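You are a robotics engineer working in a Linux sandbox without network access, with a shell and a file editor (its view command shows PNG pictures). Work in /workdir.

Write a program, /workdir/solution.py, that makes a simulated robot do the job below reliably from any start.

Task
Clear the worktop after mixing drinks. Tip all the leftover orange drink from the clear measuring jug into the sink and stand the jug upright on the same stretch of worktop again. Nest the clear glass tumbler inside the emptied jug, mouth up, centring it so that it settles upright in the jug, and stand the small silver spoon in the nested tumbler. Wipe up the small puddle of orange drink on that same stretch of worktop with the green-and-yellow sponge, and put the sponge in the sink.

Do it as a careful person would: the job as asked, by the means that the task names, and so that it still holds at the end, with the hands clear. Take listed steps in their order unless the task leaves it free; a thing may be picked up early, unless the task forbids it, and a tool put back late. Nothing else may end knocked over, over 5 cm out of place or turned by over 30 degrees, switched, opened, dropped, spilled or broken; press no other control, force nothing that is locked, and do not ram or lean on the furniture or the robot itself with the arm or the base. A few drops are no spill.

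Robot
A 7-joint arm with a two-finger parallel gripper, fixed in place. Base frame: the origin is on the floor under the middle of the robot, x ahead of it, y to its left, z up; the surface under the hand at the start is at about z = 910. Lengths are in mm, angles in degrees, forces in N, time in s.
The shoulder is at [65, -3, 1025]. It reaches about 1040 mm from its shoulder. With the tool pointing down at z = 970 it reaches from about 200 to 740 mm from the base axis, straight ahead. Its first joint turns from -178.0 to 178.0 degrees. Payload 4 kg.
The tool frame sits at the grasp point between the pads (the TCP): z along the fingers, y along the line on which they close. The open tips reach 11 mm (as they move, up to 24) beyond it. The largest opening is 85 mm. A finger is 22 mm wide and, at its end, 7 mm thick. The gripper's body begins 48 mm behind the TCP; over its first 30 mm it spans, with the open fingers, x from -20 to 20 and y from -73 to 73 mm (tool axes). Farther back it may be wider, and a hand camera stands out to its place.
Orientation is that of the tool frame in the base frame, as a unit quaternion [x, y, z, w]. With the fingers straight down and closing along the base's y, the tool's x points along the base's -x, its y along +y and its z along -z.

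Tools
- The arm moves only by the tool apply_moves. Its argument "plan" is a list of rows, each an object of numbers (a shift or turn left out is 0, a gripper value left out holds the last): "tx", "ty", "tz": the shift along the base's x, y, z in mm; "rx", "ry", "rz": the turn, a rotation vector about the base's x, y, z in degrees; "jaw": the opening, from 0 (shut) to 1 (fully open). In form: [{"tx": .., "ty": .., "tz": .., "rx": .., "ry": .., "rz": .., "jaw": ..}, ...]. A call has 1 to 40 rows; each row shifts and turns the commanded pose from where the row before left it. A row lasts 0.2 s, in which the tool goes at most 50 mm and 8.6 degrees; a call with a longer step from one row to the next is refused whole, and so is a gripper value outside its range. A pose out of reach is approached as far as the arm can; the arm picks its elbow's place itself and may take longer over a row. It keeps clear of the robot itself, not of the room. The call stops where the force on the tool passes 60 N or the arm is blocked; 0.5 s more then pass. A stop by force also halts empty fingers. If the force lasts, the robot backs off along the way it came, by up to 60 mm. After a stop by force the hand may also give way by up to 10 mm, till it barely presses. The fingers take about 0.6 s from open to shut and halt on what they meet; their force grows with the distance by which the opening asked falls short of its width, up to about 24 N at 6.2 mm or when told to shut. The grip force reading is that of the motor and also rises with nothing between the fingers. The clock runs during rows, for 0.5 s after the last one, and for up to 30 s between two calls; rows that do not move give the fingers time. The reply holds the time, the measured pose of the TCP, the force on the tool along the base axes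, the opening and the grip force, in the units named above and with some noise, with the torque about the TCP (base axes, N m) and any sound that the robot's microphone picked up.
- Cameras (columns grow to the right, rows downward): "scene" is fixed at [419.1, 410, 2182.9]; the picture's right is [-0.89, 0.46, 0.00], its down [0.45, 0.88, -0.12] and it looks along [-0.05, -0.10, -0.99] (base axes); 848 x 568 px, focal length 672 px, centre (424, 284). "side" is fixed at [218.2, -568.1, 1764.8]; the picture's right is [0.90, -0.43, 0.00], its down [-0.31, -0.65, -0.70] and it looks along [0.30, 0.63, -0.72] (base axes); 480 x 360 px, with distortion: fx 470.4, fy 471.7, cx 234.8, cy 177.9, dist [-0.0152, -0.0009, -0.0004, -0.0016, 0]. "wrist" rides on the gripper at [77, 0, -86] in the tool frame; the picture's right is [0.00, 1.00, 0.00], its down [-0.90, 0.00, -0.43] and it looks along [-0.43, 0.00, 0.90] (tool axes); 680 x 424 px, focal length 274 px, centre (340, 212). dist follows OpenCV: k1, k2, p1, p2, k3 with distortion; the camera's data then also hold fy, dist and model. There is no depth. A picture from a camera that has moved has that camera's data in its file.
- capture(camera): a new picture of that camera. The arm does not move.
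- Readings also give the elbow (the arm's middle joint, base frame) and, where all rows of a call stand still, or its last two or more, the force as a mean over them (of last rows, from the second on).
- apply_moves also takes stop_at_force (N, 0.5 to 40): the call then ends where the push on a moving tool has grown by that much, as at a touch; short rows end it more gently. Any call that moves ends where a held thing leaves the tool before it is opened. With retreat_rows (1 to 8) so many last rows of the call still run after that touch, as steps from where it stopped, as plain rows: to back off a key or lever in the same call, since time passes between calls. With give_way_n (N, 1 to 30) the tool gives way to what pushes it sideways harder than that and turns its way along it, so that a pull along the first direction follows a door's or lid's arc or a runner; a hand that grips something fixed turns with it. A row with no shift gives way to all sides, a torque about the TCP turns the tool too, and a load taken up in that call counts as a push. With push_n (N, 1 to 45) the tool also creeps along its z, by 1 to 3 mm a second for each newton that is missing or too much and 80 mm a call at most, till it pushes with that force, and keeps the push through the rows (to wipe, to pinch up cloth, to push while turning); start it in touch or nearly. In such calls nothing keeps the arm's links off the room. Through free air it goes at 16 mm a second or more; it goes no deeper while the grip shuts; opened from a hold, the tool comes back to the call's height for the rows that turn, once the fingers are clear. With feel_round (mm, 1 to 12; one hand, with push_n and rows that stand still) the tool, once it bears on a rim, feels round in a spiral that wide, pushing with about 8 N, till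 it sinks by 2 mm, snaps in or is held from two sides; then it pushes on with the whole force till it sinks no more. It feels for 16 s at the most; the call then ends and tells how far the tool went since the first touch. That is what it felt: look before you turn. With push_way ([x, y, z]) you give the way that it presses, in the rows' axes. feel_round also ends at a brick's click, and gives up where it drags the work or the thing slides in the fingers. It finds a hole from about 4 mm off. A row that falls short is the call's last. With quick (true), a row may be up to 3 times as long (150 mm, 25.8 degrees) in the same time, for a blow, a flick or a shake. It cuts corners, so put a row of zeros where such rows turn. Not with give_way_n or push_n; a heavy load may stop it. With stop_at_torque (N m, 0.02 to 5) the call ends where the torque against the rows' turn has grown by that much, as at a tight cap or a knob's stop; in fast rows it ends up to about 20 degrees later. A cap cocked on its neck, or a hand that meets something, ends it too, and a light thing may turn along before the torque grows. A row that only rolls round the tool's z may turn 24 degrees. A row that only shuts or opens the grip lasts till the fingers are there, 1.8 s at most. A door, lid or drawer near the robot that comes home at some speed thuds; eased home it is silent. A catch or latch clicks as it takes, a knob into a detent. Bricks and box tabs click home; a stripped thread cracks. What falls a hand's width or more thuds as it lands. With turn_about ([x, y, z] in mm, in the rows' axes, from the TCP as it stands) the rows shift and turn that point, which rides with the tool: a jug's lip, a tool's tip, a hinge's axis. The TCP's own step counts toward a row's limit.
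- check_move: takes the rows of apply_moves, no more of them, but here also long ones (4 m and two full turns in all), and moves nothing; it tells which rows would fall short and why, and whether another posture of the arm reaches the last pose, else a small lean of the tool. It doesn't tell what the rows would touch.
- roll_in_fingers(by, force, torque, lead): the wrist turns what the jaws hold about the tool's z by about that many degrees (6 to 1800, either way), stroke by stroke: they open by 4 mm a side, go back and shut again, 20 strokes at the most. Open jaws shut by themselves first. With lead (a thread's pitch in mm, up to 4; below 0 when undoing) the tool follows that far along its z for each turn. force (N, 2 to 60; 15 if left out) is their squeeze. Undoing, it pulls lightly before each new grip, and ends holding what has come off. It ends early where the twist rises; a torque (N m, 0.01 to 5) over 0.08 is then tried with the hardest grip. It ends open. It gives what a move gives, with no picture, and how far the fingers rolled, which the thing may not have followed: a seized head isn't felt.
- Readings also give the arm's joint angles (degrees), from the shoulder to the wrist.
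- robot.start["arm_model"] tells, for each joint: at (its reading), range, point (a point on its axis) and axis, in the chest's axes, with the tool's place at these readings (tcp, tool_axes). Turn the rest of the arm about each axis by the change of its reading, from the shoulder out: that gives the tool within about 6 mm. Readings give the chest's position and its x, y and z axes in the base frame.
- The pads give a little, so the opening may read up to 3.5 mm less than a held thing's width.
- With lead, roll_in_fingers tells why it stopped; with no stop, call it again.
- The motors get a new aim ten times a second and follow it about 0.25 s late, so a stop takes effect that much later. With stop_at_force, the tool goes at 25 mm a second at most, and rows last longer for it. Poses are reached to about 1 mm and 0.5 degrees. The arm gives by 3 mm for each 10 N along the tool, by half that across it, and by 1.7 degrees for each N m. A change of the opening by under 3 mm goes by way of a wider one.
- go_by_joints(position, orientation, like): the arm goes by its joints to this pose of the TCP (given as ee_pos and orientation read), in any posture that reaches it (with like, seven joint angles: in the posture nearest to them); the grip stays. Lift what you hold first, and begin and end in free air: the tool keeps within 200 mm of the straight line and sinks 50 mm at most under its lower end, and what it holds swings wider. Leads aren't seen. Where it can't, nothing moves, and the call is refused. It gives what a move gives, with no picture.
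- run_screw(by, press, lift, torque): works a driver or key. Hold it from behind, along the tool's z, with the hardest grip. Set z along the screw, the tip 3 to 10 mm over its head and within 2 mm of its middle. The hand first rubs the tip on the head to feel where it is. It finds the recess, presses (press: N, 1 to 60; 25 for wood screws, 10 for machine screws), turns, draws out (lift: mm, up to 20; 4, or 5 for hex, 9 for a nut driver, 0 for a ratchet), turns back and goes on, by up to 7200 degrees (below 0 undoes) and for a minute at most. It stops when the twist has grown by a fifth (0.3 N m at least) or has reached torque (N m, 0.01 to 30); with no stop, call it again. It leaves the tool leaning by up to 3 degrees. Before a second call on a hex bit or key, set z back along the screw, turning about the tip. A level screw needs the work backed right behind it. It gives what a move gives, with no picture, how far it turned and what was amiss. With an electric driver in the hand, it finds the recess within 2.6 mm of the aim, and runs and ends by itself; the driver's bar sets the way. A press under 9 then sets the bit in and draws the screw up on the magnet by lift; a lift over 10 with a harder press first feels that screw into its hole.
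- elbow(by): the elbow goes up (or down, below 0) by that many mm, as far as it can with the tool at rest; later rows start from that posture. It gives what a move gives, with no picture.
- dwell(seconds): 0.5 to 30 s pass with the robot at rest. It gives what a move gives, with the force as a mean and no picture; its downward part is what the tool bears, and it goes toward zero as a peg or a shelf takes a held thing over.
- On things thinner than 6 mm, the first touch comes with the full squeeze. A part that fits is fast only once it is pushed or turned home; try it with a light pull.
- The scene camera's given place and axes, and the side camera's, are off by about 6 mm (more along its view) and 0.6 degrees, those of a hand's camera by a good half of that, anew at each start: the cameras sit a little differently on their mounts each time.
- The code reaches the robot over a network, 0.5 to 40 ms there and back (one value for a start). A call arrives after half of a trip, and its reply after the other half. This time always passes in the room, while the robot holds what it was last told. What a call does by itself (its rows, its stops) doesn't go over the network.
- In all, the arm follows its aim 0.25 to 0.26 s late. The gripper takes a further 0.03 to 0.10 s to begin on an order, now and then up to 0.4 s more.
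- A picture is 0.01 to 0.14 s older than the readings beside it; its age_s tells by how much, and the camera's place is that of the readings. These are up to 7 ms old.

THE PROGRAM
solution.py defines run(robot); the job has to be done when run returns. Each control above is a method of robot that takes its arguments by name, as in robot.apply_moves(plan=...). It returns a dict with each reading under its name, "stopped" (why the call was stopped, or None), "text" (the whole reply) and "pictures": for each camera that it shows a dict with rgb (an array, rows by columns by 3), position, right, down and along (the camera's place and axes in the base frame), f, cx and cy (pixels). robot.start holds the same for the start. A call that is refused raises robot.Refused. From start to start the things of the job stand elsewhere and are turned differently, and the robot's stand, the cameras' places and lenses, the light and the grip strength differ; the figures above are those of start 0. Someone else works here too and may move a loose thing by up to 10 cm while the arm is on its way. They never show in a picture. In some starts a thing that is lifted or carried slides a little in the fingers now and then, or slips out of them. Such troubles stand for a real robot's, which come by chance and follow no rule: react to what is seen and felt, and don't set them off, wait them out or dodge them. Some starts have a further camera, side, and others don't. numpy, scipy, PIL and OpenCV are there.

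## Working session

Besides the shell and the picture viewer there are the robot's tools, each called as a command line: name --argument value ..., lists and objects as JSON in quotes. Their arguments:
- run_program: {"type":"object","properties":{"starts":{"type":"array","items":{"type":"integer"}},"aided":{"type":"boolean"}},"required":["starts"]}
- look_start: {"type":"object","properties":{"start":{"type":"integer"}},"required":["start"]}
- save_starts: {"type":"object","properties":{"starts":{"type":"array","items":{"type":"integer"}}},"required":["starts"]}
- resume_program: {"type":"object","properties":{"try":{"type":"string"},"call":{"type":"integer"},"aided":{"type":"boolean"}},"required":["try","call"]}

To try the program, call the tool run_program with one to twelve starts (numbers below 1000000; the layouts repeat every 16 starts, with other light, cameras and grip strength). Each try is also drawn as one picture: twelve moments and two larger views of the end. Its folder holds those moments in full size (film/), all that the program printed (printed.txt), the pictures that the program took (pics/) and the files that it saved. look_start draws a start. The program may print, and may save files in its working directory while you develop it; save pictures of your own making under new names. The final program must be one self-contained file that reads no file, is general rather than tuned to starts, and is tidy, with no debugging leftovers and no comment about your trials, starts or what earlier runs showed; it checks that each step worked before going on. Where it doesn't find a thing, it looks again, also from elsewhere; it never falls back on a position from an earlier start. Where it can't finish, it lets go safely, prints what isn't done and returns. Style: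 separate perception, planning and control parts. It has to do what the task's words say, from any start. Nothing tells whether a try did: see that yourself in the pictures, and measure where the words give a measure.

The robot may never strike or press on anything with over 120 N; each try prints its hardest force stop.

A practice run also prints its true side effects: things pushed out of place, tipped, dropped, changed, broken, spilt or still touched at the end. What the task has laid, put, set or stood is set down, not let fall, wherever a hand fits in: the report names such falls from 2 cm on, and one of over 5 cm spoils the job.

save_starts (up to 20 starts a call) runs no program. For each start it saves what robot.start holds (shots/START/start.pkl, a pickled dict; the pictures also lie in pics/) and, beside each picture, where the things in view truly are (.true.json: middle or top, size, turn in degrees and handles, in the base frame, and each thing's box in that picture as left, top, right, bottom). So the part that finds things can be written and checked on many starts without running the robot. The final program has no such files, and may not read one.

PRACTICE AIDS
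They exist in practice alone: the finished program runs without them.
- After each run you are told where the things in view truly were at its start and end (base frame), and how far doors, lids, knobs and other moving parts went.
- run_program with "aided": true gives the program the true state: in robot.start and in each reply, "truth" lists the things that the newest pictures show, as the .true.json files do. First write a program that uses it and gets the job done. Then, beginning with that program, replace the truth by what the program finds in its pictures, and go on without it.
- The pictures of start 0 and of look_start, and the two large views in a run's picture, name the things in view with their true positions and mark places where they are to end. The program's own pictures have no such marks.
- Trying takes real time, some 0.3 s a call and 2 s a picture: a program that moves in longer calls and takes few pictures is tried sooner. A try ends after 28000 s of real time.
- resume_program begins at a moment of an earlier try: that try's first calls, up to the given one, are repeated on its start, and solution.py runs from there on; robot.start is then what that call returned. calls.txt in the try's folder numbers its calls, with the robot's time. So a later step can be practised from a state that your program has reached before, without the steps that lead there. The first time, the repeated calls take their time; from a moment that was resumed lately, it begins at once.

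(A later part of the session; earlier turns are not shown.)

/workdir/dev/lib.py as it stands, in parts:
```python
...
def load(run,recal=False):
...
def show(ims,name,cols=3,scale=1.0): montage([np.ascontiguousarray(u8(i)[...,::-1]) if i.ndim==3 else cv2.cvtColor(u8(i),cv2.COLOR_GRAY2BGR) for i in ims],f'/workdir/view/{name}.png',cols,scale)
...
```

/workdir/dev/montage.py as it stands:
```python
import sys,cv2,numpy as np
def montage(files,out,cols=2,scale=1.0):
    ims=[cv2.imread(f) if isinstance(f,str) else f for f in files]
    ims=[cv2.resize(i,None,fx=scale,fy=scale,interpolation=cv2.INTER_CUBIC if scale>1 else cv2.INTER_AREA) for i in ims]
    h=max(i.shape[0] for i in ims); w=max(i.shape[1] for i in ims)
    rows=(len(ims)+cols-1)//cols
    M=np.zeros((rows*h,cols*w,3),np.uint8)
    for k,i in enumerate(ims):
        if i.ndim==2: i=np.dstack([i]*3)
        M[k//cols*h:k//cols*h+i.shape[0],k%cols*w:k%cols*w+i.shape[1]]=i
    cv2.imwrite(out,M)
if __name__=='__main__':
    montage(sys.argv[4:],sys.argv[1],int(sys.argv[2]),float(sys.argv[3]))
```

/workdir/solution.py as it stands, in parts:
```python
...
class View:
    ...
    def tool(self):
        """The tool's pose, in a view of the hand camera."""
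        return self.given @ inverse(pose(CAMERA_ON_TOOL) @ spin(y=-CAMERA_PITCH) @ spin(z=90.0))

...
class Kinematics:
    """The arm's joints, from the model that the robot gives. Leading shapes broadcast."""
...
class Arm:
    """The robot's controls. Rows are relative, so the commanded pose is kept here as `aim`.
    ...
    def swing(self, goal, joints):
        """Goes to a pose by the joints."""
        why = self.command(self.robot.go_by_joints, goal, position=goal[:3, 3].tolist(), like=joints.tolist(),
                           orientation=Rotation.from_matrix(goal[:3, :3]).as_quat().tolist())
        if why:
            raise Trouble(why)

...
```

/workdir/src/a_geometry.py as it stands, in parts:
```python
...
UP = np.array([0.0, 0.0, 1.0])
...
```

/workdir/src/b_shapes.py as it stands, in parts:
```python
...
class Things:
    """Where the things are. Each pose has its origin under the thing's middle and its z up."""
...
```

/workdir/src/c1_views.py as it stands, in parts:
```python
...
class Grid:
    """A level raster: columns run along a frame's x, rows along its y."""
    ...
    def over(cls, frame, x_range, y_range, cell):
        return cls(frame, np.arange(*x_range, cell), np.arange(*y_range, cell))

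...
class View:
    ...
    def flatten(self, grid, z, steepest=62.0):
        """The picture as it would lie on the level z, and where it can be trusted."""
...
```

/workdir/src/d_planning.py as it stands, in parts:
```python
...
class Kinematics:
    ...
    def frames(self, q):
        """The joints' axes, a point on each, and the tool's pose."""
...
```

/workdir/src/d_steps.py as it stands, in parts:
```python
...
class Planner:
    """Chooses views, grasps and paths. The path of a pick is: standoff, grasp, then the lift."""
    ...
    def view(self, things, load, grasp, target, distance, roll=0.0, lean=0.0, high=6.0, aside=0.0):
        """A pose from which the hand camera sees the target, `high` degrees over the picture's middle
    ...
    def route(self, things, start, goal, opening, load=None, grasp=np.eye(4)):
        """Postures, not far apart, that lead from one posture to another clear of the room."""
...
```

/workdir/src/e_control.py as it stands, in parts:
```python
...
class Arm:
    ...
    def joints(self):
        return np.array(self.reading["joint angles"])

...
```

View /workdir/view/a.png

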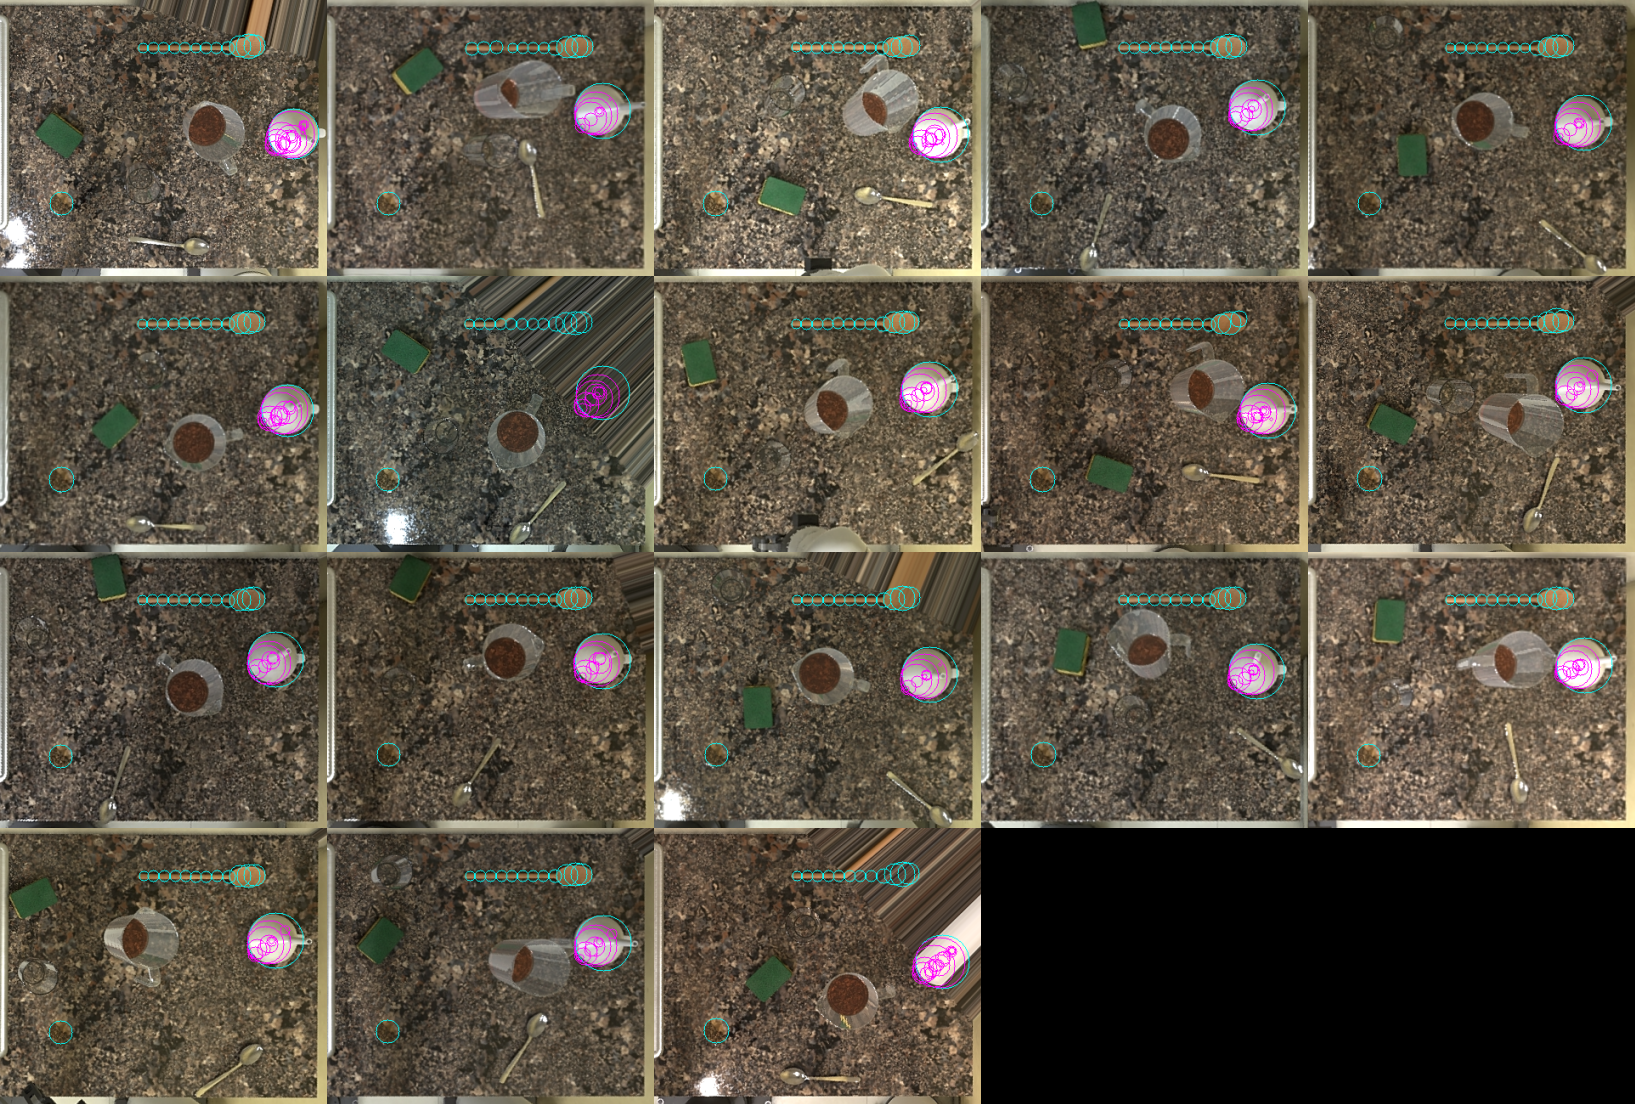

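run_program --starts '[32,34,35]' --aided true

```text
start 32: the program ran to its end; ended at 315 s after 150 calls; force stops 0; side effects: none; picture: runs/011_start32/film.png
truly, at the start (base frame, mm): sponge middle [521.0, 322.0, 926.0]; sink bowl inside top [242.0, 596.0, 740.0], turned -45.0 degrees; measuring jug middle [771.0, 85.0, 982.0], turned -110.0 degrees; sink bowl middle [243.0, 597.0, 752.0], turned -45.0 degrees; right sink unit worktop top [697.0, 135.0, 910.0], turned -45.0 degrees; tumbler middle [582.0, 115.0, 956.0], turned 133.0 degrees; spoon middle [520.0, -39.0, 919.0], turned -50.0 degrees
truly, at the end (base frame, mm): sponge middle [297.0, 495.0, 756.0]; sink bowl inside top [242.0, 596.0, 740.0], turned -45.0 degrees; measuring jug middle [653.0, -38.0, 982.0], turned -92.0 degrees; sink bowl middle [243.0, 597.0, 752.0], turned -45.0 degrees; right sink unit worktop top [697.0, 135.0, 910.0], turned -45.0 degrees; tumbler middle [653.0, -22.0, 960.0], turned 129.0 degrees; spoon middle [665.0, -39.0, 1006.0], turned 120.0 degrees; tap spout middle [353.0, 707.0, 1182.0], turned to 0.0 degrees (shut 0.0, open 60.0); tap lever middle [451.0, 720.0, 982.0], turned to -0.0 degrees (shut 0.0, open 40.0); plug middle [270.0, 892.0, 926.0], turned -45.0 degrees
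truly, parts that move: sink unit cupboard drawer slides from 0 (shut) to 475 (open) mm: 0 at the start, 0 to 0 on the way, 0 at the end; tap spout turns from 0 (shut) to 60 (open) degrees: 0 at the start, 0 to 0 on the way, 0 at the end; tap lever turns from 0 (shut) to 40 (open) degrees: -0 at the start, -0 to -0 on the way, -0 at the end
undone [] clock 314.5 real 696

start 34: the program ran to its end; ended at 311 s after 148 calls; force stops 0; side effects: none; picture: runs/011_start34/film.png
truly, at the start (base frame, mm): sponge middle [616.0, 421.0, 926.0]; sink bowl inside top [207.0, 631.0, 740.0], turned -45.0 degrees; measuring jug middle [682.0, 110.0, 982.0], turned 17.0 degrees; sink bowl middle [208.0, 633.0, 752.0], turned -45.0 degrees; right sink unit worktop top [661.0, 170.0, 910.0], turned -45.0 degrees; tumbler middle [549.0, 222.0, 956.0], turned 170.0 degrees; spoon middle [569.0, -64.0, 919.0], turned -177.0 degrees; tap spout middle [318.0, 743.0, 1182.0], turned to 0.0 degrees (shut 0.0, open 60.0)
truly, at the end (base frame, mm): sponge middle [258.0, 526.0, 756.0]; sink bowl inside top [207.0, 631.0, 740.0], turned -45.0 degrees; measuring jug middle [511.0, 70.0, 982.0], turned 125.0 degrees; sink bowl middle [208.0, 633.0, 752.0], turned -45.0 degrees; right sink unit worktop top [661.0, 170.0, 910.0], turned -45.0 degrees; tumbler middle [520.0, 57.0, 960.0], turned 165.0 degrees; spoon middle [523.0, 78.0, 1006.0], turned -94.0 degrees; tap spout middle [318.0, 743.0, 1182.0], turned to 0.0 degrees (shut 0.0, open 60.0); tap lever middle [415.0, 756.0, 982.0], turned to -0.0 degrees (shut 0.0, open 40.0); plug middle [235.0, 928.0, 926.0], turned -45.0 degrees
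truly, parts that move: tap spout turns from 0 (shut) to 60 (open) degrees: 0 at the start, 0 to 0 on the way, 0 at the end; sink unit cupboard drawer slides from 0 (shut) to 475 (open) mm: 0 at the start, 0 to 0 on the way, 0 at the end; tap lever turns from 0 (shut) to 40 (open) degrees: -0 at the start, -0 to -0 on the way, -0 at the end; right sink unit sink cupboard door turns from 0 (shut) to 94 (open) degrees: 0 at the start, 0 to 0 on the way, 0 at the end
undone [] clock 310.9 real 731

start 35: the program ran to its end; ended at 371 s after 170 calls; force stops 0; side effects: none; picture: runs/011_start35/film.png
truly, at the start (base frame, mm): sponge middle [653.0, -104.0, 926.0]; sink bowl inside top [543.0, 250.0, 740.0], turned -90.0 degrees; measuring jug middle [556.0, -403.0, 982.0], turned -1.0 degrees; sink bowl middle [544.0, 250.0, 752.0], turned -90.0 degrees; right sink unit worktop top [538.0, -397.0, 910.0], turned -90.0 degrees; tumbler middle [429.0, -264.0, 956.0], turned -161.0 degrees; spoon middle [431.0, -682.0, 919.0], turned -51.0 degrees
truly, at the end (base frame, mm): sponge middle [504.0, 143.0, 756.0]; sink bowl inside top [543.0, 250.0, 740.0], turned -90.0 degrees; measuring jug middle [376.0, -415.0, 982.0], turned 4.0 degrees; sink bowl middle [544.0, 250.0, 752.0], turned -90.0 degrees; right sink unit worktop top [538.0, -397.0, 910.0], turned -90.0 degrees; tumbler middle [359.0, -416.0, 960.0], turned -156.0 degrees; spoon middle [378.0, -406.0, 1006.0], turned -151.0 degrees; tap spout middle [700.0, 250.0, 1182.0], turned to 0.0 degrees (shut 0.0, open 60.0); tap lever middle [778.0, 190.0, 982.0], turned to -0.0 degrees (shut 0.0, open 40.0); plug middle [772.0, 440.0, 926.0], turned -90.0 degrees
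truly, parts that move: sink unit cupboard drawer slides from 0 (shut) to 475 (open) mm: 0 at the start, 0 to 0 on the way, 0 at the end; tap spout turns from 0 (shut) to 60 (open) degrees: 0 at the start, 0 to 0 on the way, 0 at the end; tap lever turns from 0 (shut) to 40 (open) degrees: -0 at the start, -0 to -0 on the way, -0 at the end; right sink unit sink cupboard door turns from 0 (shut) to 94 (open) degrees: 0 at the start, 0 to 0 on the way, 0 at the end
Trouble: it found no way there; nothing moved
Trouble: it found no way there; nothing moved
undone [] clock 371.3 real 838
```

View /workdir/runs/011_start32/film.png

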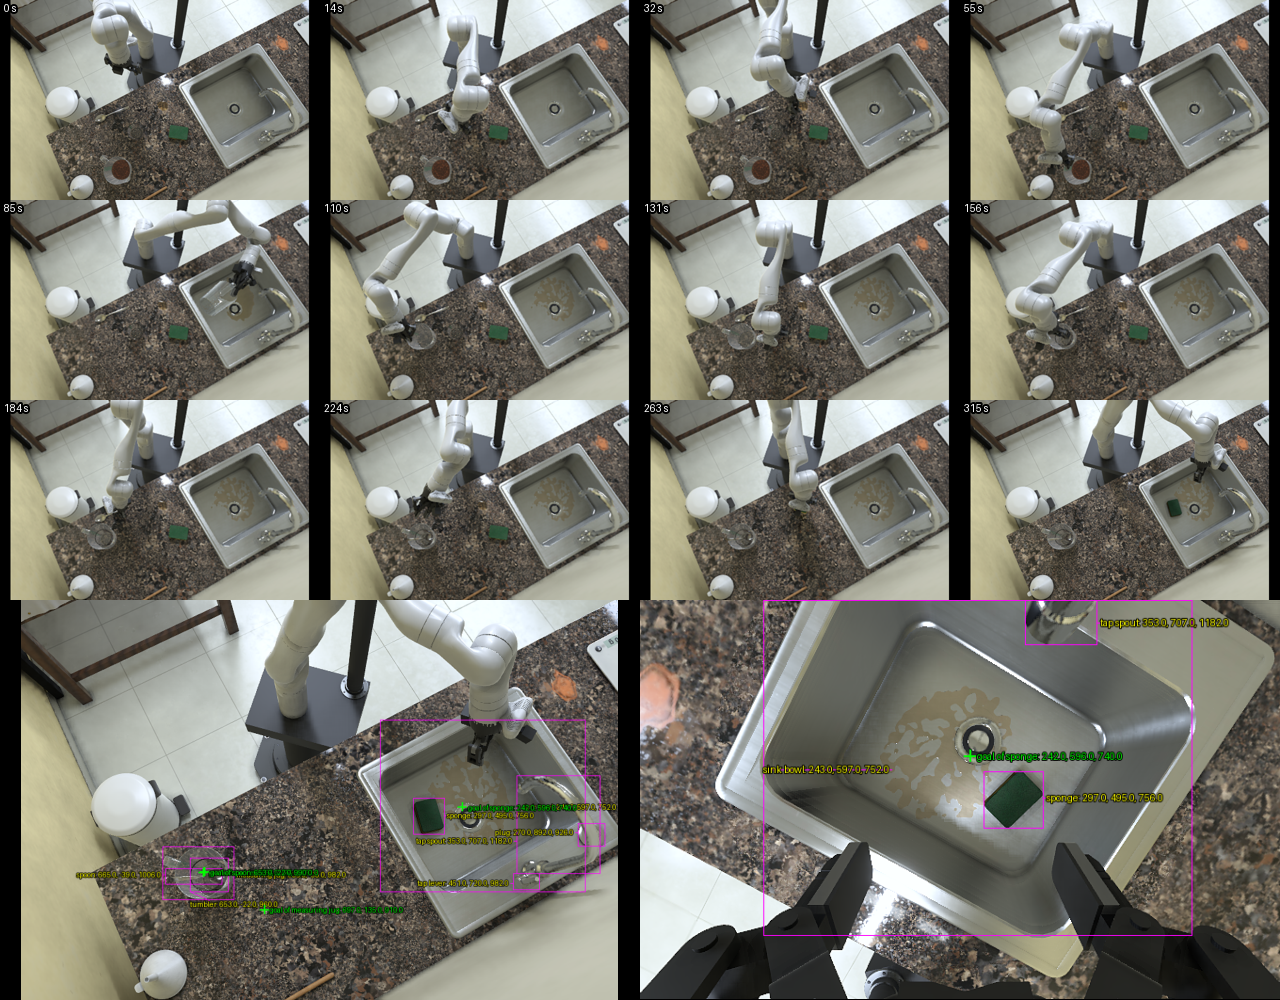

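```bash
cd /workdir && for s in 32 34 35; do echo == $s; grep -E "^   |!!!" runs/011_start$s/dev.txt | grep -v "HELD" | cut -c1-150; done
```

```text
== 32
   # calibrate_wrist (array([-1.1,  0.3,  1.6]), array([-0. ,  0.1, -0.2])) t2.2
   # find jug n6 score 36.4 at [776.5  99.2] err [0.7 0.7 0.5] yaw 0 t4.2
   # find tumbler n6 score 31.4 at [583.1 115.7] err [1.1 0.7 0. ] yaw 47 t0.8
   # find spoon n6 score 36.5 at [520.3 -38.8] err [0.3 0.2 0. ] yaw -0 t5.3
   # find sponge n6 score 18.8 at [524.7 322.8] err [ 3.7  0.8 -0.5] yaw -82 t1.7
   # find_puddle (array([ 392.4, -160.4,    0. ]), 29) t0.2
   # find_bystanders (38, np.float64(186.0)) t1.0
   # find jug n1 score 14.6 at [775.5  99.8] err [-0.3  1.3  0.5] yaw 0 t0.5
   # find jug n1 score 14.3 at [775.5  99.3] err [-0.6  0.9  0.5] yaw -1 t0.4
   # find_in_hand jug score 16.3 apart 7.0 centre [-35.2 -40.1  54.5] turn [ 1.4  0.4 -1. ] t1.9
   # find_in_hand jug score 16.8 apart 4.4 centre [-35.6 -39.6  54. ] turn [0.7 0.3 0.3] t2.0
   # find_in_hand jug score 13.3 apart 11.6 centre [-36.3 -41.8  55.2] turn [ 1.8 -0.2  1.7] t2.0
   # drink_left -0.028 t0.0
   # find_in_hand jug score 14.7 apart 5.9 centre [-35.6 -40.2  54.9] turn [ 1.4  0.3 -0.4] t2.1
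   # find jug n1 score 15.4 at [653.4 -21.8] err [-0.2  0.9  0.5] yaw -1 t0.5
   # find tumbler n1 score 14.0 at [582.4 115.9] err [0.4 0.9 0. ] yaw 47 t0.0
   # find tumbler n1 score 11.0 at [582.6 115.9] err [0.6 0.9 0. ] yaw 47 t0.0
   # find_in_hand tumbler score 18.1 apart 4.6 centre [-0.3  0.4 46.4] turn [-0.9  0.3  0.2] t1.2
   # find_in_hand tumbler score 21.5 apart 11.0 centre [ 0.7 -3.  43.5] turn [1.7 0.6 1. ] t1.2
   # find jug n1 score 15.3 at [653.6 -21.6] err [0.1 1.1 0.5] yaw 0 t0.4
   MOVED tumbler [653.0, -22.0, 982.0] -> [653.0, -22.0, 960.0] yaw 131.0 129.0 tilt 0
   # find jug n1 score 18.3 at [653.2 -22.9] err [-0.5  0.8  0.5] yaw -1 t0.5
   # find tumbler n1 score 19.6 at [654.6 -21.1] err [1.6 0.9 0. ] yaw 51 t0.0
   # standing_spoon 4.293 t0.3
   # find spoon n1 score 19.1 at [519.4 -38. ] err [-0.6  1.   0. ] yaw -0 t1.2
   # find spoon n1 score 17.8 at [519.7 -38.3] err [-0.3  0.7  0. ] yaw -0 t1.3
   # find_in_hand spoon score 6.7 apart 1.8 centre [40.2  0.2 24.2] turn [ 0.1 -0.3  0. ] t1.6
   # find_in_hand spoon score 7.3 apart 5.6 centre [40.8 -0.2 24.4] turn [ 0.1 -1.1  1. ] t1.7
   MOVED spoon [665.0, -39.0, 1014.0] -> [665.0, -39.0, 1006.0] yaw 119.0 120.0 tilt 60
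   # find jug n1 score 15.0 at [653.2 -22.9] err [-0.   0.8  0.5] yaw 1 t0.5
   # find tumbler n1 score 21.2 at [653.6 -21.1] err [0.6 0.9 0. ] yaw 51 t0.0
   # standing_spoon 8.934 t0.3
   # find sponge n1 score 11.7 at [521.7 319.8] err [ 0.7 -2.2 -0.5] yaw -83 t0.3
   # find sponge n1 score 12.3 at [521.8 319.4] err [ 0.8 -2.6 -0.5] yaw -82 t0.3
   # puddle_left 0.210 t0.0
   # puddle_left 0.084 t0.0
   # find sponge n1 score 16.7 at [297.6 496.9] err [ 0.6  1.9 -0.5] yaw 30 t1.2
!!! undone [] clock 314.5 real 696
== 34
   # calibrate_wrist (array([ 0.4, -0.3, -6.9]), array([ 0.1, -0.3, -0.1])) t2.3
   # find jug n6 score 35.2 at [668.  104.9] err [-0.5 -0.4  0.5] yaw 2 t4.0
   # find tumbler n6 score 27.9 at [549.2 221.3] err [ 0.2 -0.7  0. ] yaw 10 t0.9
   # find spoon n6 score 37.8 at [570.  -64.6] err [ 1.  -0.6  0. ] yaw 0 t5.4
   # find sponge n6 score 26.0 at [615.7 421.7] err [-0.3  0.7 -0.5] yaw -79 t1.7
   # find_puddle (array([ 392.4, -160.4,    0. ]), 29) t0.2
   # find_bystanders (23, np.float64(146.0)) t0.8
   # find jug n1 score 14.8 at [667.9 104.6] err [-0.8 -0.3  0.5] yaw 4 t0.5
   # find jug n1 score 15.2 at [667.7 104.6] err [-1.  -0.4  0.5] yaw 4 t0.5
   # find_in_hand jug score 14.6 apart 10.9 centre [-4.3 45.6 64.8] turn [-1.6 -0.5 -0.9] t2.0
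   # find_in_hand jug score 14.8 apart 7.1 centre [-2.6 43.5 64.3] turn [-1.2  0.3 -0.3] t2.1
   # find_in_hand jug score 10.0 apart 9.8 centre [-2.7 43.9 64.7] turn [-1.8  0.2 -0.4] t2.0
   # drink_left 0.033 t0.0
   # find_in_hand jug score 13.2 apart 8.6 centre [-4.2 44.4 64.6] turn [-1.  -1.5  0.2] t2.1
   # find jug n1 score 15.1 at [520.7  55.9] err [-1.3 -1.1  0.5] yaw 4 t0.5
   # find tumbler n1 score 15.7 at [549.2 221.7] err [ 0.2 -0.3  0. ] yaw 10 t0.0
   # find tumbler n1 score 10.5 at [549.2 221.9] err [ 0.2 -0.1  0. ] yaw 10 t0.0
   # find_in_hand tumbler score 22.0 apart 3.4 centre [ 1.4 -0.1 44. ] turn [0.2 0.4 0.1] t1.2
   # find_in_hand tumbler score 22.6 apart 6.1 centre [ 1.7  0.4 43.6] turn [-0.9  0.5 -0.1] t1.2
   # find jug n1 score 15.8 at [520.4  56. ] err [-1.2 -0.6  0.5] yaw 2 t0.4
   MOVED tumbler [521.0, 56.0, 983.0] -> [521.0, 56.0, 960.0] yaw 166.0 165.0 tilt 0
   # find jug n1 score 12.7 at [518.3  57.2] err [-1.6 -1.6  0.5] yaw 3 t0.6
   # find tumbler n1 score 16.6 at [521.1  56.7] err [ 1.1 -0.3  0. ] yaw 15 t0.0
   # standing_spoon 3.393 t0.3
   # find spoon n1 score 13.5 at [566.9 -64. ] err [-2.1  0.   0. ] yaw 0 t1.3
   # find spoon n1 score 11.6 at [568.6 -64.1] err [-0.4 -0.1  0. ] yaw -0 t1.3
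   # find_in_hand spoon score 4.4 apart 44.1 centre [-41.4   1.4  43.8] turn [ 0.3  7.9 -1. ] t1.3
   # find_in_hand spoon score 4.5 apart 36.0 centre [-47.1  -2.1  50.1] turn [-0.3  2.5  1.4] t1.3
   MOVED spoon [521.0, 76.0, 1014.0] -> [523.0, 78.0, 1006.0] yaw -91.0 -94.0 tilt 60
   # find jug n1 score 16.3 at [519.1  57.2] err [ 0.1 -1.   0.5] yaw -1 t0.5
   # find tumbler n1 score 20.5 at [520.7  56.4] err [ 0.7 -0.6  0. ] yaw 15 t0.0
   # standing_spoon 11.726 t0.2
   # find sponge n1 score 11.6 at [615.1 423. ] err [-0.9  2.  -0.5] yaw -79 t0.3
   # find sponge n1 score 12.4 at [615.2 422.7] err [-0.8  1.7 -0.5] yaw -79 t0.3
   # puddle_left 0.217 t0.0
   # puddle_left 0.064 t0.0
   # find sponge n1 score 16.8 at [258.  526.7] err [ 0.   0.7 -0.5] yaw 45 t1.0
!!! undone [] clock 310.9 real 731
== 35
   # calibrate_wrist (array([-2.2,  1.7,  2.9]), array([-0.2, -0.2, -0.1])) t2.2
   # find jug n6 score 37.3 at [ 540.9 -402.3] err [-0.8  0.3  0.5] yaw -1 t3.9
   # find tumbler n6 score 23.1 at [ 430.7 -264.5] err [ 1.7 -0.5  0. ] yaw -19 t0.8
   # find spoon n6 score 32.8 at [ 431.3 -680.3] err [0.3 1.7 0. ] yaw 0 t5.5
   # find sponge n6 score 23.8 at [ 651.4 -106.4] err [-1.6 -2.4 -0.5] yaw 14 t1.8
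   # find_puddle (array([ 395.8, -158.5,    0. ]), 31) t0.2
   # find_bystanders (23, np.float64(146.0)) t0.9
   # find jug n1 score 14.1 at [ 540.8 -401.5] err [-1.2 -1.2  0.5] yaw -10 t0.5
   # find jug n1 score 13.2 at [ 540.6 -401.5] err [-1.1  1.2  0.5] yaw 0 t0.4
   # find_in_hand jug score 14.3 apart 12.0 centre [-4.3 46.3 68.6] turn [-1.8 -0.8  0.3] t2.0
   # find_in_hand jug score 14.4 apart 15.1 centre [-4.4 47.8 69.2] turn [-2.  -1.1  1.2] t2.0
   # find_in_hand jug score 8.7 apart 12.9 centre [-2.9 46.  68.3] turn [-2.1 -0.   0.4] t2.0
   # drink_left 0.014 t0.0
   # find_in_hand jug score 11.5 apart 16.3 centre [-7.  45.4 68.6] turn [-0.8 -3.   0.8] t2.2
   # find jug n1 score 12.8 at [ 358.8 -414.7] err [-1.1  2.5  0.5] yaw 5 t0.4
   # find tumbler n1 score 16.1 at [ 430.  -264.3] err [ 1.  -0.3  0. ] yaw -19 t0.0
   # find tumbler n1 score 18.2 at [ 430.3 -264.5] err [ 1.3 -0.5  0. ] yaw -19 t0.0
   # find_in_hand tumbler score 21.8 apart 3.1 centre [ 0.7  1.  45.5] turn [0.  0.5 0.1] t1.3
   # find_in_hand tumbler score 23.1 apart 6.5 centre [ 1.5  0.9 45. ] turn [0.1 1.2 0.4] t1.2
   # find jug n1 score 10.6 at [ 360.  -415.9] err [0.2 0.3 0.5] yaw 1 t0.4
   MOVED tumbler [359.0, -416.0, 983.0] -> [359.0, -416.0, 960.0] yaw -155.0 -156.0 tilt 0
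   # find jug n1 score 16.2 at [ 361.2 -416.2] err [-0.5 -0.   0.5] yaw 1 t0.5
   # find tumbler n1 score 17.0 at [ 360.1 -416. ] err [1.1 0.  0. ] yaw -24 t0.0
!!! Trouble: it found no way there; nothing moved
   # calibrate_wrist (array([-2.7,  1.2,  1.5]), array([-0.2, -0.1, -0.1])) t2.1
   # find jug n6 score 30.4 at [ 361.3 -415.5] err [-0.5  0.7  0.5] yaw 1 t4.0
   # find tumbler n6 score 29.2 at [ 360.4 -415.9] err [ 1.4  0.1 -4. ] yaw -24 t0.7
   # find spoon n6 score 31.5 at [ 431.7 -681.5] err [0.7 0.5 0. ] yaw 0 t5.1
   # find sponge n6 score 24.5 at [ 656.3 -103.6] err [ 3.3  0.4 -0.5] yaw 13 t1.7
   # find tumbler n6 score 31.9 at [ 360.3 -415.3] err [1.3 0.7 0. ] yaw -24 t0.1
   # find_bystanders (31, np.float64(206.0)) t1.0
   # find spoon n1 score 17.8 at [ 430.6 -680.4] err [-0.4  1.6  0. ] yaw 0 t1.4
   # find spoon n1 score 17.0 at [ 430.9 -680.5] err [-0.1  1.5  0. ] yaw 0 t1.3
   # find_in_hand spoon score 8.5 apart 9.4 centre [38.4 -0.8 35.1] turn [1.  1.7 0.4] t1.3
   # find_in_hand spoon score 6.1 apart 7.4 centre [37.9 -0.5 33.4] turn [-1.9 -0.3 -0.4] t1.3
   MOVED spoon [377.0, -405.0, 1014.0] -> [378.0, -406.0, 1006.0] yaw -150.0 -151.0 tilt 60
!!! Trouble: it found no way there; nothing moved
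   # calibrate_wrist (array([-3.6,  1. ,  0.3]), array([-0.2, -0. , -0.1])) t2.0
   # find jug n6 score 26.3 at [ 361.4 -415.6] err [-0.3 -0.8  0.5] yaw -5 t4.0
   # find tumbler n6 score 18.5 at [ 359.5 -416.5] err [ 0.5 -0.5 -4. ] yaw -24 t0.9
   # find spoon n6 score 13.5 at [ 684.1 -309.3] err [306.1  96.7 -87. ] yaw 51 t5.3
   # find sponge n6 score 17.7 at [ 651.6 -102.7] err [-1.4  1.3 -0.5] yaw 15 t1.8
   # find tumbler n6 score 25.6 at [ 360.4 -415.9] err [1.4 0.1 0. ] yaw -24 t0.1
   # standing_spoon 13.987 t0.7
   # find_bystanders (24, np.float64(166.0)) t0.9
   # find sponge n1 score 12.9 at [ 655.4 -102.3] err [ 2.4  1.7 -0.5] yaw 13 t0.3
   # find sponge n1 score 13.3 at [ 656.8 -102.4] err [ 3.8  1.6 -0.5] yaw 13 t0.3
   # puddle_left 0.221 t0.0
   # puddle_left 0.088 t0.0
   # find sponge n1 score 15.6 at [506.1 143.9] err [ 2.1  0.9 -0.5] yaw -30 t1.3
!!! undone [] clock 371.3 real 838
```

```bash
cd /workdir && ls runs/011_start32 runs/011_start32/film | head -40; cat > dev/r1.py <<'EOF'
from lib import *
ims=[]
for r in sys.argv[1:]:
    R=load(r)
    g=Grid.over(R.K,(393-70,393+70),(-160-70,-160+70),0.5)
    for v in R.V:
        if 'wipe_puddle/look' in v.tag: ims.append(v.flatten(g,910)[0][::-1]*1.4)
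    g=Grid.over(R.K,(-600,-250),(-300,50),1.25); ims.append(R.S[0].flatten(g,910)[0][::-1])
show(ims,'a',5,1.0)
EOF
timeout 300 python3 dev/r1.py start32 start34 start35; grep -n -B6 -A3 "no way" runs/011_start35/dev.txt | cut -c1-200
```

```text
runs/011_start32:
calls.txt
dev.txt
film
film.png
log.pkl
pics
printed.txt
solution.py

runs/011_start32/film:
00_0s.png
01_14s.png
02_32s.png
03_55s.png
04_85s.png
05_110s.png
06_131s.png
07_156s.png
08_184s.png
09_224s.png
10_263s.png
11_315s.png
93-66 nest_tumbler/go 155.7 [360.6, -416.1, 1168.6] F [0.5, 0.4, -0.7] w 85.1 0.1 q [-54, 30, 0, 43, 0, 107, 150] 
94-67 nest_tumbler/snap wrist
95-   # find jug n1 score 16.2 at [ 361.2 -416.2] err [-0.5 -0.   0.5] yaw 1 t0.5
96-   # find tumbler n1 score 17.0 at [ 360.1 -416. ] err [1.1 0.  0. ] yaw -24 t0.0
97-68 stand_spoon/look/travel/swing 159.4 [352.1, -405.2, 1167.8] F [-0.5, 1.1, -0.7] w 85.1 0.2 q [-53, 14, 1, 71, 0, 79, 100] 
98-69 stand_spoon/look/travel/swing 162.7 [328.3, -371.9, 1154.9] F [-0.2, -0.5, 0.7] w 85.1 0.1 q [-50, -3, 4, 99, 0, 52, 50] 
99:!!! Trouble: it found no way there; nothing moved
100-70 clear_hand/rise/go 164.4 [328.4, -372.0, 1154.9] F [0.1, -0.7, -0.5] w 85.1 0.0 q [-50, -3, 4, 99, 0, 52, 50] 
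101-71 survey/look/travel/swing 167.9 [369.7, -324.5, 1172.4] F [0.0, 0.2, 0.3] w 85.1 0.0 q [-43, 3, -2, 85, 9, 71, -5] 
102-72 survey/look/travel/swing 171.3 [392.5, -273.5, 1202.6] F [0.1, 1.0, 0.1] w 85.1 0.1 q [-30, 8, -3, 72, 18, 90, -60] 
--
151-108 stand_spoon/stand_spoon/lower/feel 248.7 [377.4, -405.1, 1065.1] F [0.4, 0.0, -0.3] w 11.5 33.2 q [-77, 35, 2, 75, -48, 91, -62] stopped in row 7: the force on the tool changed by as much as w
152-   MOVED spoon [377.0, -405.0, 1014.0] -> [378.0, -406.0, 1006.0] yaw -150.0 -151.0 tilt 60
153-109 stand_spoon/stand_spoon/let_go/set_fingers 249.6 [377.5, -405.0, 1065.2] F [-0.3, 0.1, -1.1] w 29.9 0.1 q [-77, 35, 2, 75, -48, 91, -62] 
154-110 stand_spoon/stand_spoon/let_go/set_fingers/rest 250.6 [377.5, -405.0, 1065.1] F [0.5, -1.7, 0.2] w 29.9 0.1 q [-77, 35, 2, 75, -48, 91, -62] 
155-111 stand_spoon/stand_spoon/go 254.5 [337.9, -428.3, 1155.3] F [0.4, 1.0, 0.1] w 29.9 0.1 q [-81, 34, 3, 59, -49, 106, -71] 
156-112 stand_spoon/stand_spoon/look/travel/swing 257.1 [332.6, -370.1, 1152.8] F [-0.5, 0.5, -0.2] w 29.9 0.0 q [-68, 6, 1, 87, -24, 72, -35] 
157:!!! Trouble: it found no way there; nothing moved
158-113 clear_hand/rise/go 258.8 [332.3, -370.4, 1153.2] F [0.3, -0.1, -0.8] w 29.9 0.1 q [-68, 6, 1, 87, -24, 72, -35] 
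159-114 survey/look/travel/swing 261.6 [438.5, -330.1, 1203.1] F [0.1, 0.0, 0.0] w 29.9 0.0 q [-35, 29, 0, 39, 10, 111, -34] 
160-115 survey/look/snap wrist
```

View /workdir/view/a.png

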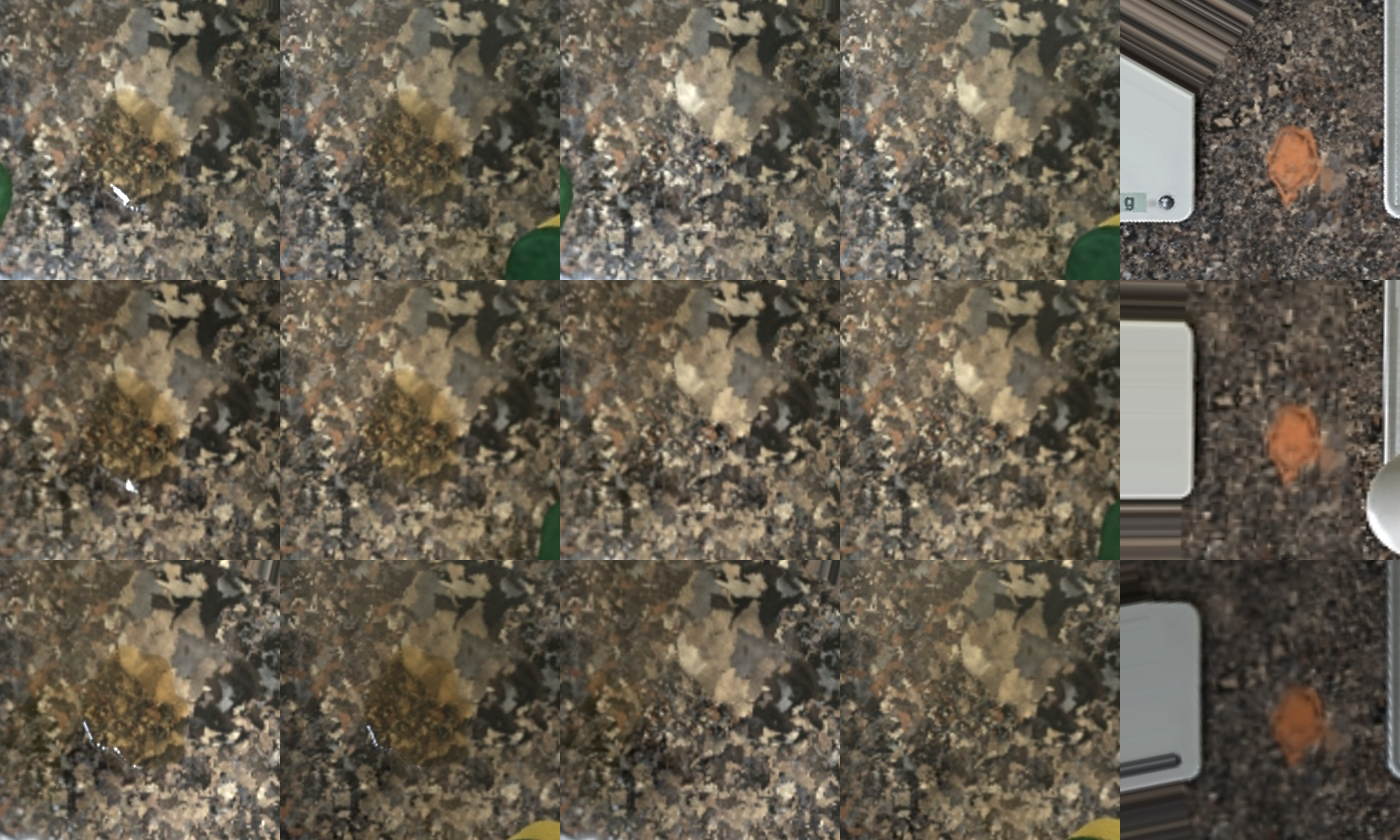

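```bash
cd /workdir && sed -n 65,75p runs/011_start35/calls.txt | cut -c1-400; grep -n "wipe_puddle" runs/011_start32/dev.txt | cut -c1-200 | grep -v swing
```

```text
65 152.2 s dwell
66 155.7 s apply_moves
67 155.7 s capture
68 159.4 s go_by_joints
69 162.7 s go_by_joints
70 164.4 s apply_moves
71 167.9 s go_by_joints
72 171.3 s go_by_joints
73 171.3 s capture
74 174.3 s go_by_joints
75 174.3 s capture
149:109 wipe_puddle/take/pick_up/set_fingers 235.7 [608.9, -21.1, 1173.7] F [-0.9, 0.2, 0.1] w 85.2 0.3 q [-3, 19, -1, 64, 0, 78, 0] 
150:110 wipe_puddle/take/pick_up/set_fingers/rest 236.7 [608.9, -21.1, 1173.7] F [-1.0, 0.0, 0.9] w 85.2 0.0 q [-3, 19, -1, 64, 0, 78, 0] 
154:114 wipe_puddle/take/pick_up/aimed/snap wrist
156:115 wipe_puddle/take/pick_up/feel 245.3 [520.9, 319.7, 960.8] F [0.1, 0.4, -0.3] w 85.2 0.0 q [34, 38, 0, 68, 0, 74, 62] 
157:116 wipe_puddle/take/pick_up/aimed/snap wrist
159:117 wipe_puddle/take/pick_up/feel 247.3 [521.4, 319.1, 942.0] F [-0.6, 0.3, 0.3] w 85.2 0.0 q [34, 39, -1, 70, 0, 71, 63] 
160:118 wipe_puddle/take/pick_up/close_on/set_fingers 248.4 [521.5, 319.5, 944.6] F [0.1, -0.8, 4.4] w 46.3 6.7 q [34, 39, -1, 70, 0, 72, 63] 
161:119 wipe_puddle/take/pick_up/close_on/set_fingers/rest 249.4 [521.5, 319.5, 944.5] F [0.0, -0.5, 4.7] w 46.3 6.4 q [34, 39, -1, 70, 0, 72, 63] 
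162:120 wipe_puddle/take/pick_up/go 250.3 [521.0, 319.1, 956.5] F [0.6, -0.7, -0.5] w 45.8 5.2 q [34, 38, -1, 68, 0, 74, 63] 
163:121 wipe_puddle/take/pick_up/go 251.8 [507.5, 308.3, 1001.7] F [-0.5, -0.3, -0.7] w 45.8 5.5 q [34, 34, -1, 67, 0, 79, 63] 
164:122 wipe_puddle/take/pick_up/snap wrist
167:124 wipe_puddle/look/snap wrist
171:127 wipe_puddle/look/snap wrist
175:129 wipe_puddle/wipe_puddle/lower/feel 266.3 [407.0, 206.2, 951.9] F [-0.4, -0.9, -0.1] w 45.8 5.9 q [31, 19, 1, 102, -1, 59, -30] 
176:130 wipe_puddle/wipe_puddle/lower/feel 267.9 [406.8, 205.7, 946.4] F [0.6, 0.1, 2.2] w 46.5 5.9 q [31, 19, 1, 103, -1, 58, -30] stopped in row 5: the force on the tool changed by as much as was as
177:131 wipe_puddle/wipe_puddle/go 276.4 [407.4, 171.3, 946.1] F [-0.3, -1.4, 2.1] w 46.5 6.0 q [27, 17, 1, 106, 0, 57, -26] 
178:132 wipe_puddle/wipe_puddle/go 281.7 [406.2, 204.7, 947.1] F [-1.0, 0.4, 1.9] w 46.0 6.0 q [30, 19, 0, 103, 0, 58, -31] 
179:133 wipe_puddle/wipe_puddle/go 283.9 [407.2, 203.6, 1031.6] F [-0.4, -0.7, -0.4] w 46.0 5.4 q [30, 14, 0, 93, 0, 73, -31] 
182:136 wipe_puddle/wipe_puddle/look/snap wrist
186:139 wipe_puddle/wipe_puddle/look/snap wrist
```

```bash
cd /workdir && cat > dev/r2.py <<'EOF'
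from lib import *
R=load('start35'); L=R.L
P=Planner(L[0][2]); k=L[69][1]; th=Things(**k['things'])
plan=P.view(th,None,np.eye(4),th.jug[:3,3]+100*UP,270.,lean=35.)
print(plan.path[0],plan.joints)
for q in P.route(th,np.array(L[66][2]['joint angles']),plan.joints[0],85.): print(q,P.kinematics.frames(q)[2][:3,3])
print(P.kinematics.low,P.kinematics.high)
for i in (68,69): print(L[i][1]['like'],L[i][2]['joint angles'],L[i][2]['text'][:300])
EOF
timeout 300 python3 dev/r2.py
```

```text
[[   0.4   -0.8    0.4  291. ]
 [  -0.5   -0.6   -0.6 -319.1]
 [   0.8    0.    -0.7 1129.4]
 [   0.     0.     0.     1. ]] [[-53.9 -19.8   0.4 126.4  -0.1  24.    0.3]]
[-54.1  13.6   0.2  70.8  -0.   79.1  99.9] [ 352.8 -404.8 1167.4]
[-54.   -3.1   0.3  98.6  -0.1  51.5  50.1] [ 328.8 -371.5 1154.9]
[-53.9 -19.8   0.4 126.4  -0.1  24.    0.3] [ 291.  -319.1 1129.4]
[-175. -126. -175.    2. -175. -117. -175.] [175. 126. 175. 145. 175. 117. 175.]
[-54.093456353695785, 13.609988009461105, 0.2128203039133425, 70.79689294649509, -0.034212974956782605, 79.1245505263802, 99.9128343557705] [-53.3, 13.6, 1.4, 70.8, -0.4, 79.1, 100.3] clock: 159.4
ee_pos: [352.1, -405.2, 1167.8]
orientation: [0.912, 0.384, 0.031, 0.14]
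contact_force: [-0.5, 1.1, -0.7]
torque: [0.01, 0.0, 0.0]
grip_width: 85.1
grasp_force: 0.2
joint angles: [-53.3, 13.6, 1.4, 70.8, -0.4, 79.1, 100.3]
elbow: [113.7, -81.9, 1433.6]
chest position: [-0.1, -0.0, 1024.
[-53.98691270739157, -3.0800239810777903, 0.32564060782668497, 98.5937858929902, -0.06842594991356521, 51.54910105276039, 50.12566871154101] [-50.2, -3.2, 3.8, 98.7, 0.5, 51.5, 49.5] clock: 162.7
ee_pos: [328.3, -371.9, 1154.9]
orientation: [0.958, -0.036, 0.174, 0.224]
contact_force: [-0.2, -0.5, 0.7]
torque: [-0.02, 0.02, -0.02]
grip_width: 85.1
grasp_force: 0.1
joint angles: [-50.2, -3.2, 3.8, 98.7, 0.5, 51.5, 49.5]
elbow: [41.3, 14.4, 1443.9]
chest position: [-0.1, -0.0, 102
```

```bash
cd /workdir && cat > dev/x/pole.py <<'EOF'

def run(robot):
    np.set_printoptions(precision=0,suppress=True,linewidth=200)
    arm=Arm(robot); kin=Kinematics(robot.start)
    for q1 in (-100,-75,-54,-25,0,25,54,75,100):
        out=[]
        for q2 in (5,-3,-8,-13,-20,-30):
            q=np.array([q1,q2,0,75-q2,0,50,0.]); ax,pts,tool=kin.frames(q)
            try: arm.swing(tool,q); out.append('%d ok%s'%(q2,np.array(arm.reading['elbow'])[:2]))
            except Trouble as t: out.append('%d NO%s'%(q2,pts[3][:2])); break
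        print(q1,*out)
    for q4,q2 in ((100,0),(115,-5),(126,-8),(135,-10)):
        q=np.array([-95,q2,0,q4,0,24,0.]); ax,pts,tool=kin.frames(q)
        try: arm.swing(tool,q); print(q,'ok',tool[:3,3])
        except Trouble as t: print(q,t)
EOF
cat src/[a-f]*.py dev/x/pole.py > solution.py
```

```text
(no output)
```

run_program --starts '[35]' --aided true

```text
start 35: the program ran to its end; ended at 76 s after 48 calls; force stops 0; side effects: sponge was laid on the spill, not wiped over it; picture: runs/012_start35/film.png
truly, at the start (base frame, mm): sponge middle [653.0, -104.0, 926.0]; sink bowl inside top [543.0, 250.0, 740.0], turned -90.0 degrees; measuring jug middle [556.0, -403.0, 982.0], turned -1.0 degrees; sink bowl middle [544.0, 250.0, 752.0], turned -90.0 degrees; right sink unit worktop top [538.0, -397.0, 910.0], turned -90.0 degrees; tumbler middle [429.0, -264.0, 956.0], turned -161.0 degrees; spoon middle [431.0, -682.0, 919.0], turned -51.0 degrees
truly, at the end (base frame, mm): sponge middle [653.0, -104.0, 926.0]; sink bowl inside top [543.0, 250.0, 740.0], turned -90.0 degrees; measuring jug middle [556.0, -403.0, 982.0], turned -1.0 degrees; sink bowl middle [544.0, 250.0, 752.0], turned -90.0 degrees; right sink unit worktop top [538.0, -397.0, 910.0], turned -90.0 degrees; tumbler middle [429.0, -264.0, 956.0], turned -161.0 degrees; spoon middle [431.0, -682.0, 919.0], turned -51.0 degrees
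truly, parts that move: tap spout turns from 0 (shut) to 60 (open) degrees: 0 at the start, 0 to 0 on the way, 0 at the end; tap lever turns from 0 (shut) to 40 (open) degrees: -0 at the start, -0 to -0 on the way, -0 at the end
-100 5 ok[ 54. -37.] -3 ok[58. 25.] -8 ok[65. 58.] -13 ok[69. 95.] -20 ok[ 71. 145.] -30 ok[ 79. 210.]
-75 5 ok[ 66. -40.] -3 ok[47. 22.] -8 ok[39. 57.] -13 ok[29. 90.] -20 NO[ 17. 138.]
-54 5 ok[ 77. -32.] -3 ok[43. 16.] -8 ok[19. 45.] -13 NO[-0. 73.]
-25 5 ok[ 93. -21.] -3 ok[39.  3.] -8 ok[ 3. 23.] -13 ok[-27.  34.] -20 ok[-75.  57.] -30 ok[-134.   87.]
0 5 ok[96. -5.] -3 ok[37. -5.] -8 ok[-0. -4.] -13 ok[-36.  -4.] -20 ok[-82.  -8.] -30 ok[-154.   -4.]
25 5 ok[92.  8.] -3 ok[ 39. -15.] -8 ok[  7. -31.] -13 ok[-27. -46.] -20 ok[-69. -65.] -30 ok[-133.  -92.]
54 5 ok[89. 26.] -3 ok[ 49. -17.] -8 ok[ 30. -51.] -13 ok[  5. -79.] -20 ok[ -27. -118.] -30 ok[ -59. -175.]
75 5 ok[78. 32.] -3 ok[ 56. -23.] -8 ok[ 50. -60.] -13 NO[ 41. -93.]
100 5 NO[59. 37.]
[-95.   0.   0. 100.   0.  24.   0.] ok [  12. -564. 1218.]
[-95.  -5.   0. 115.   0.  24.   0.] ok [  19. -480. 1121.]
[-95.  -8.   0. 126.   0.  24.   0.] ok [  26. -408. 1050.]
[-95. -10.   0. 135.   0.  24.   0.] ok [  31. -343.  993.]
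```

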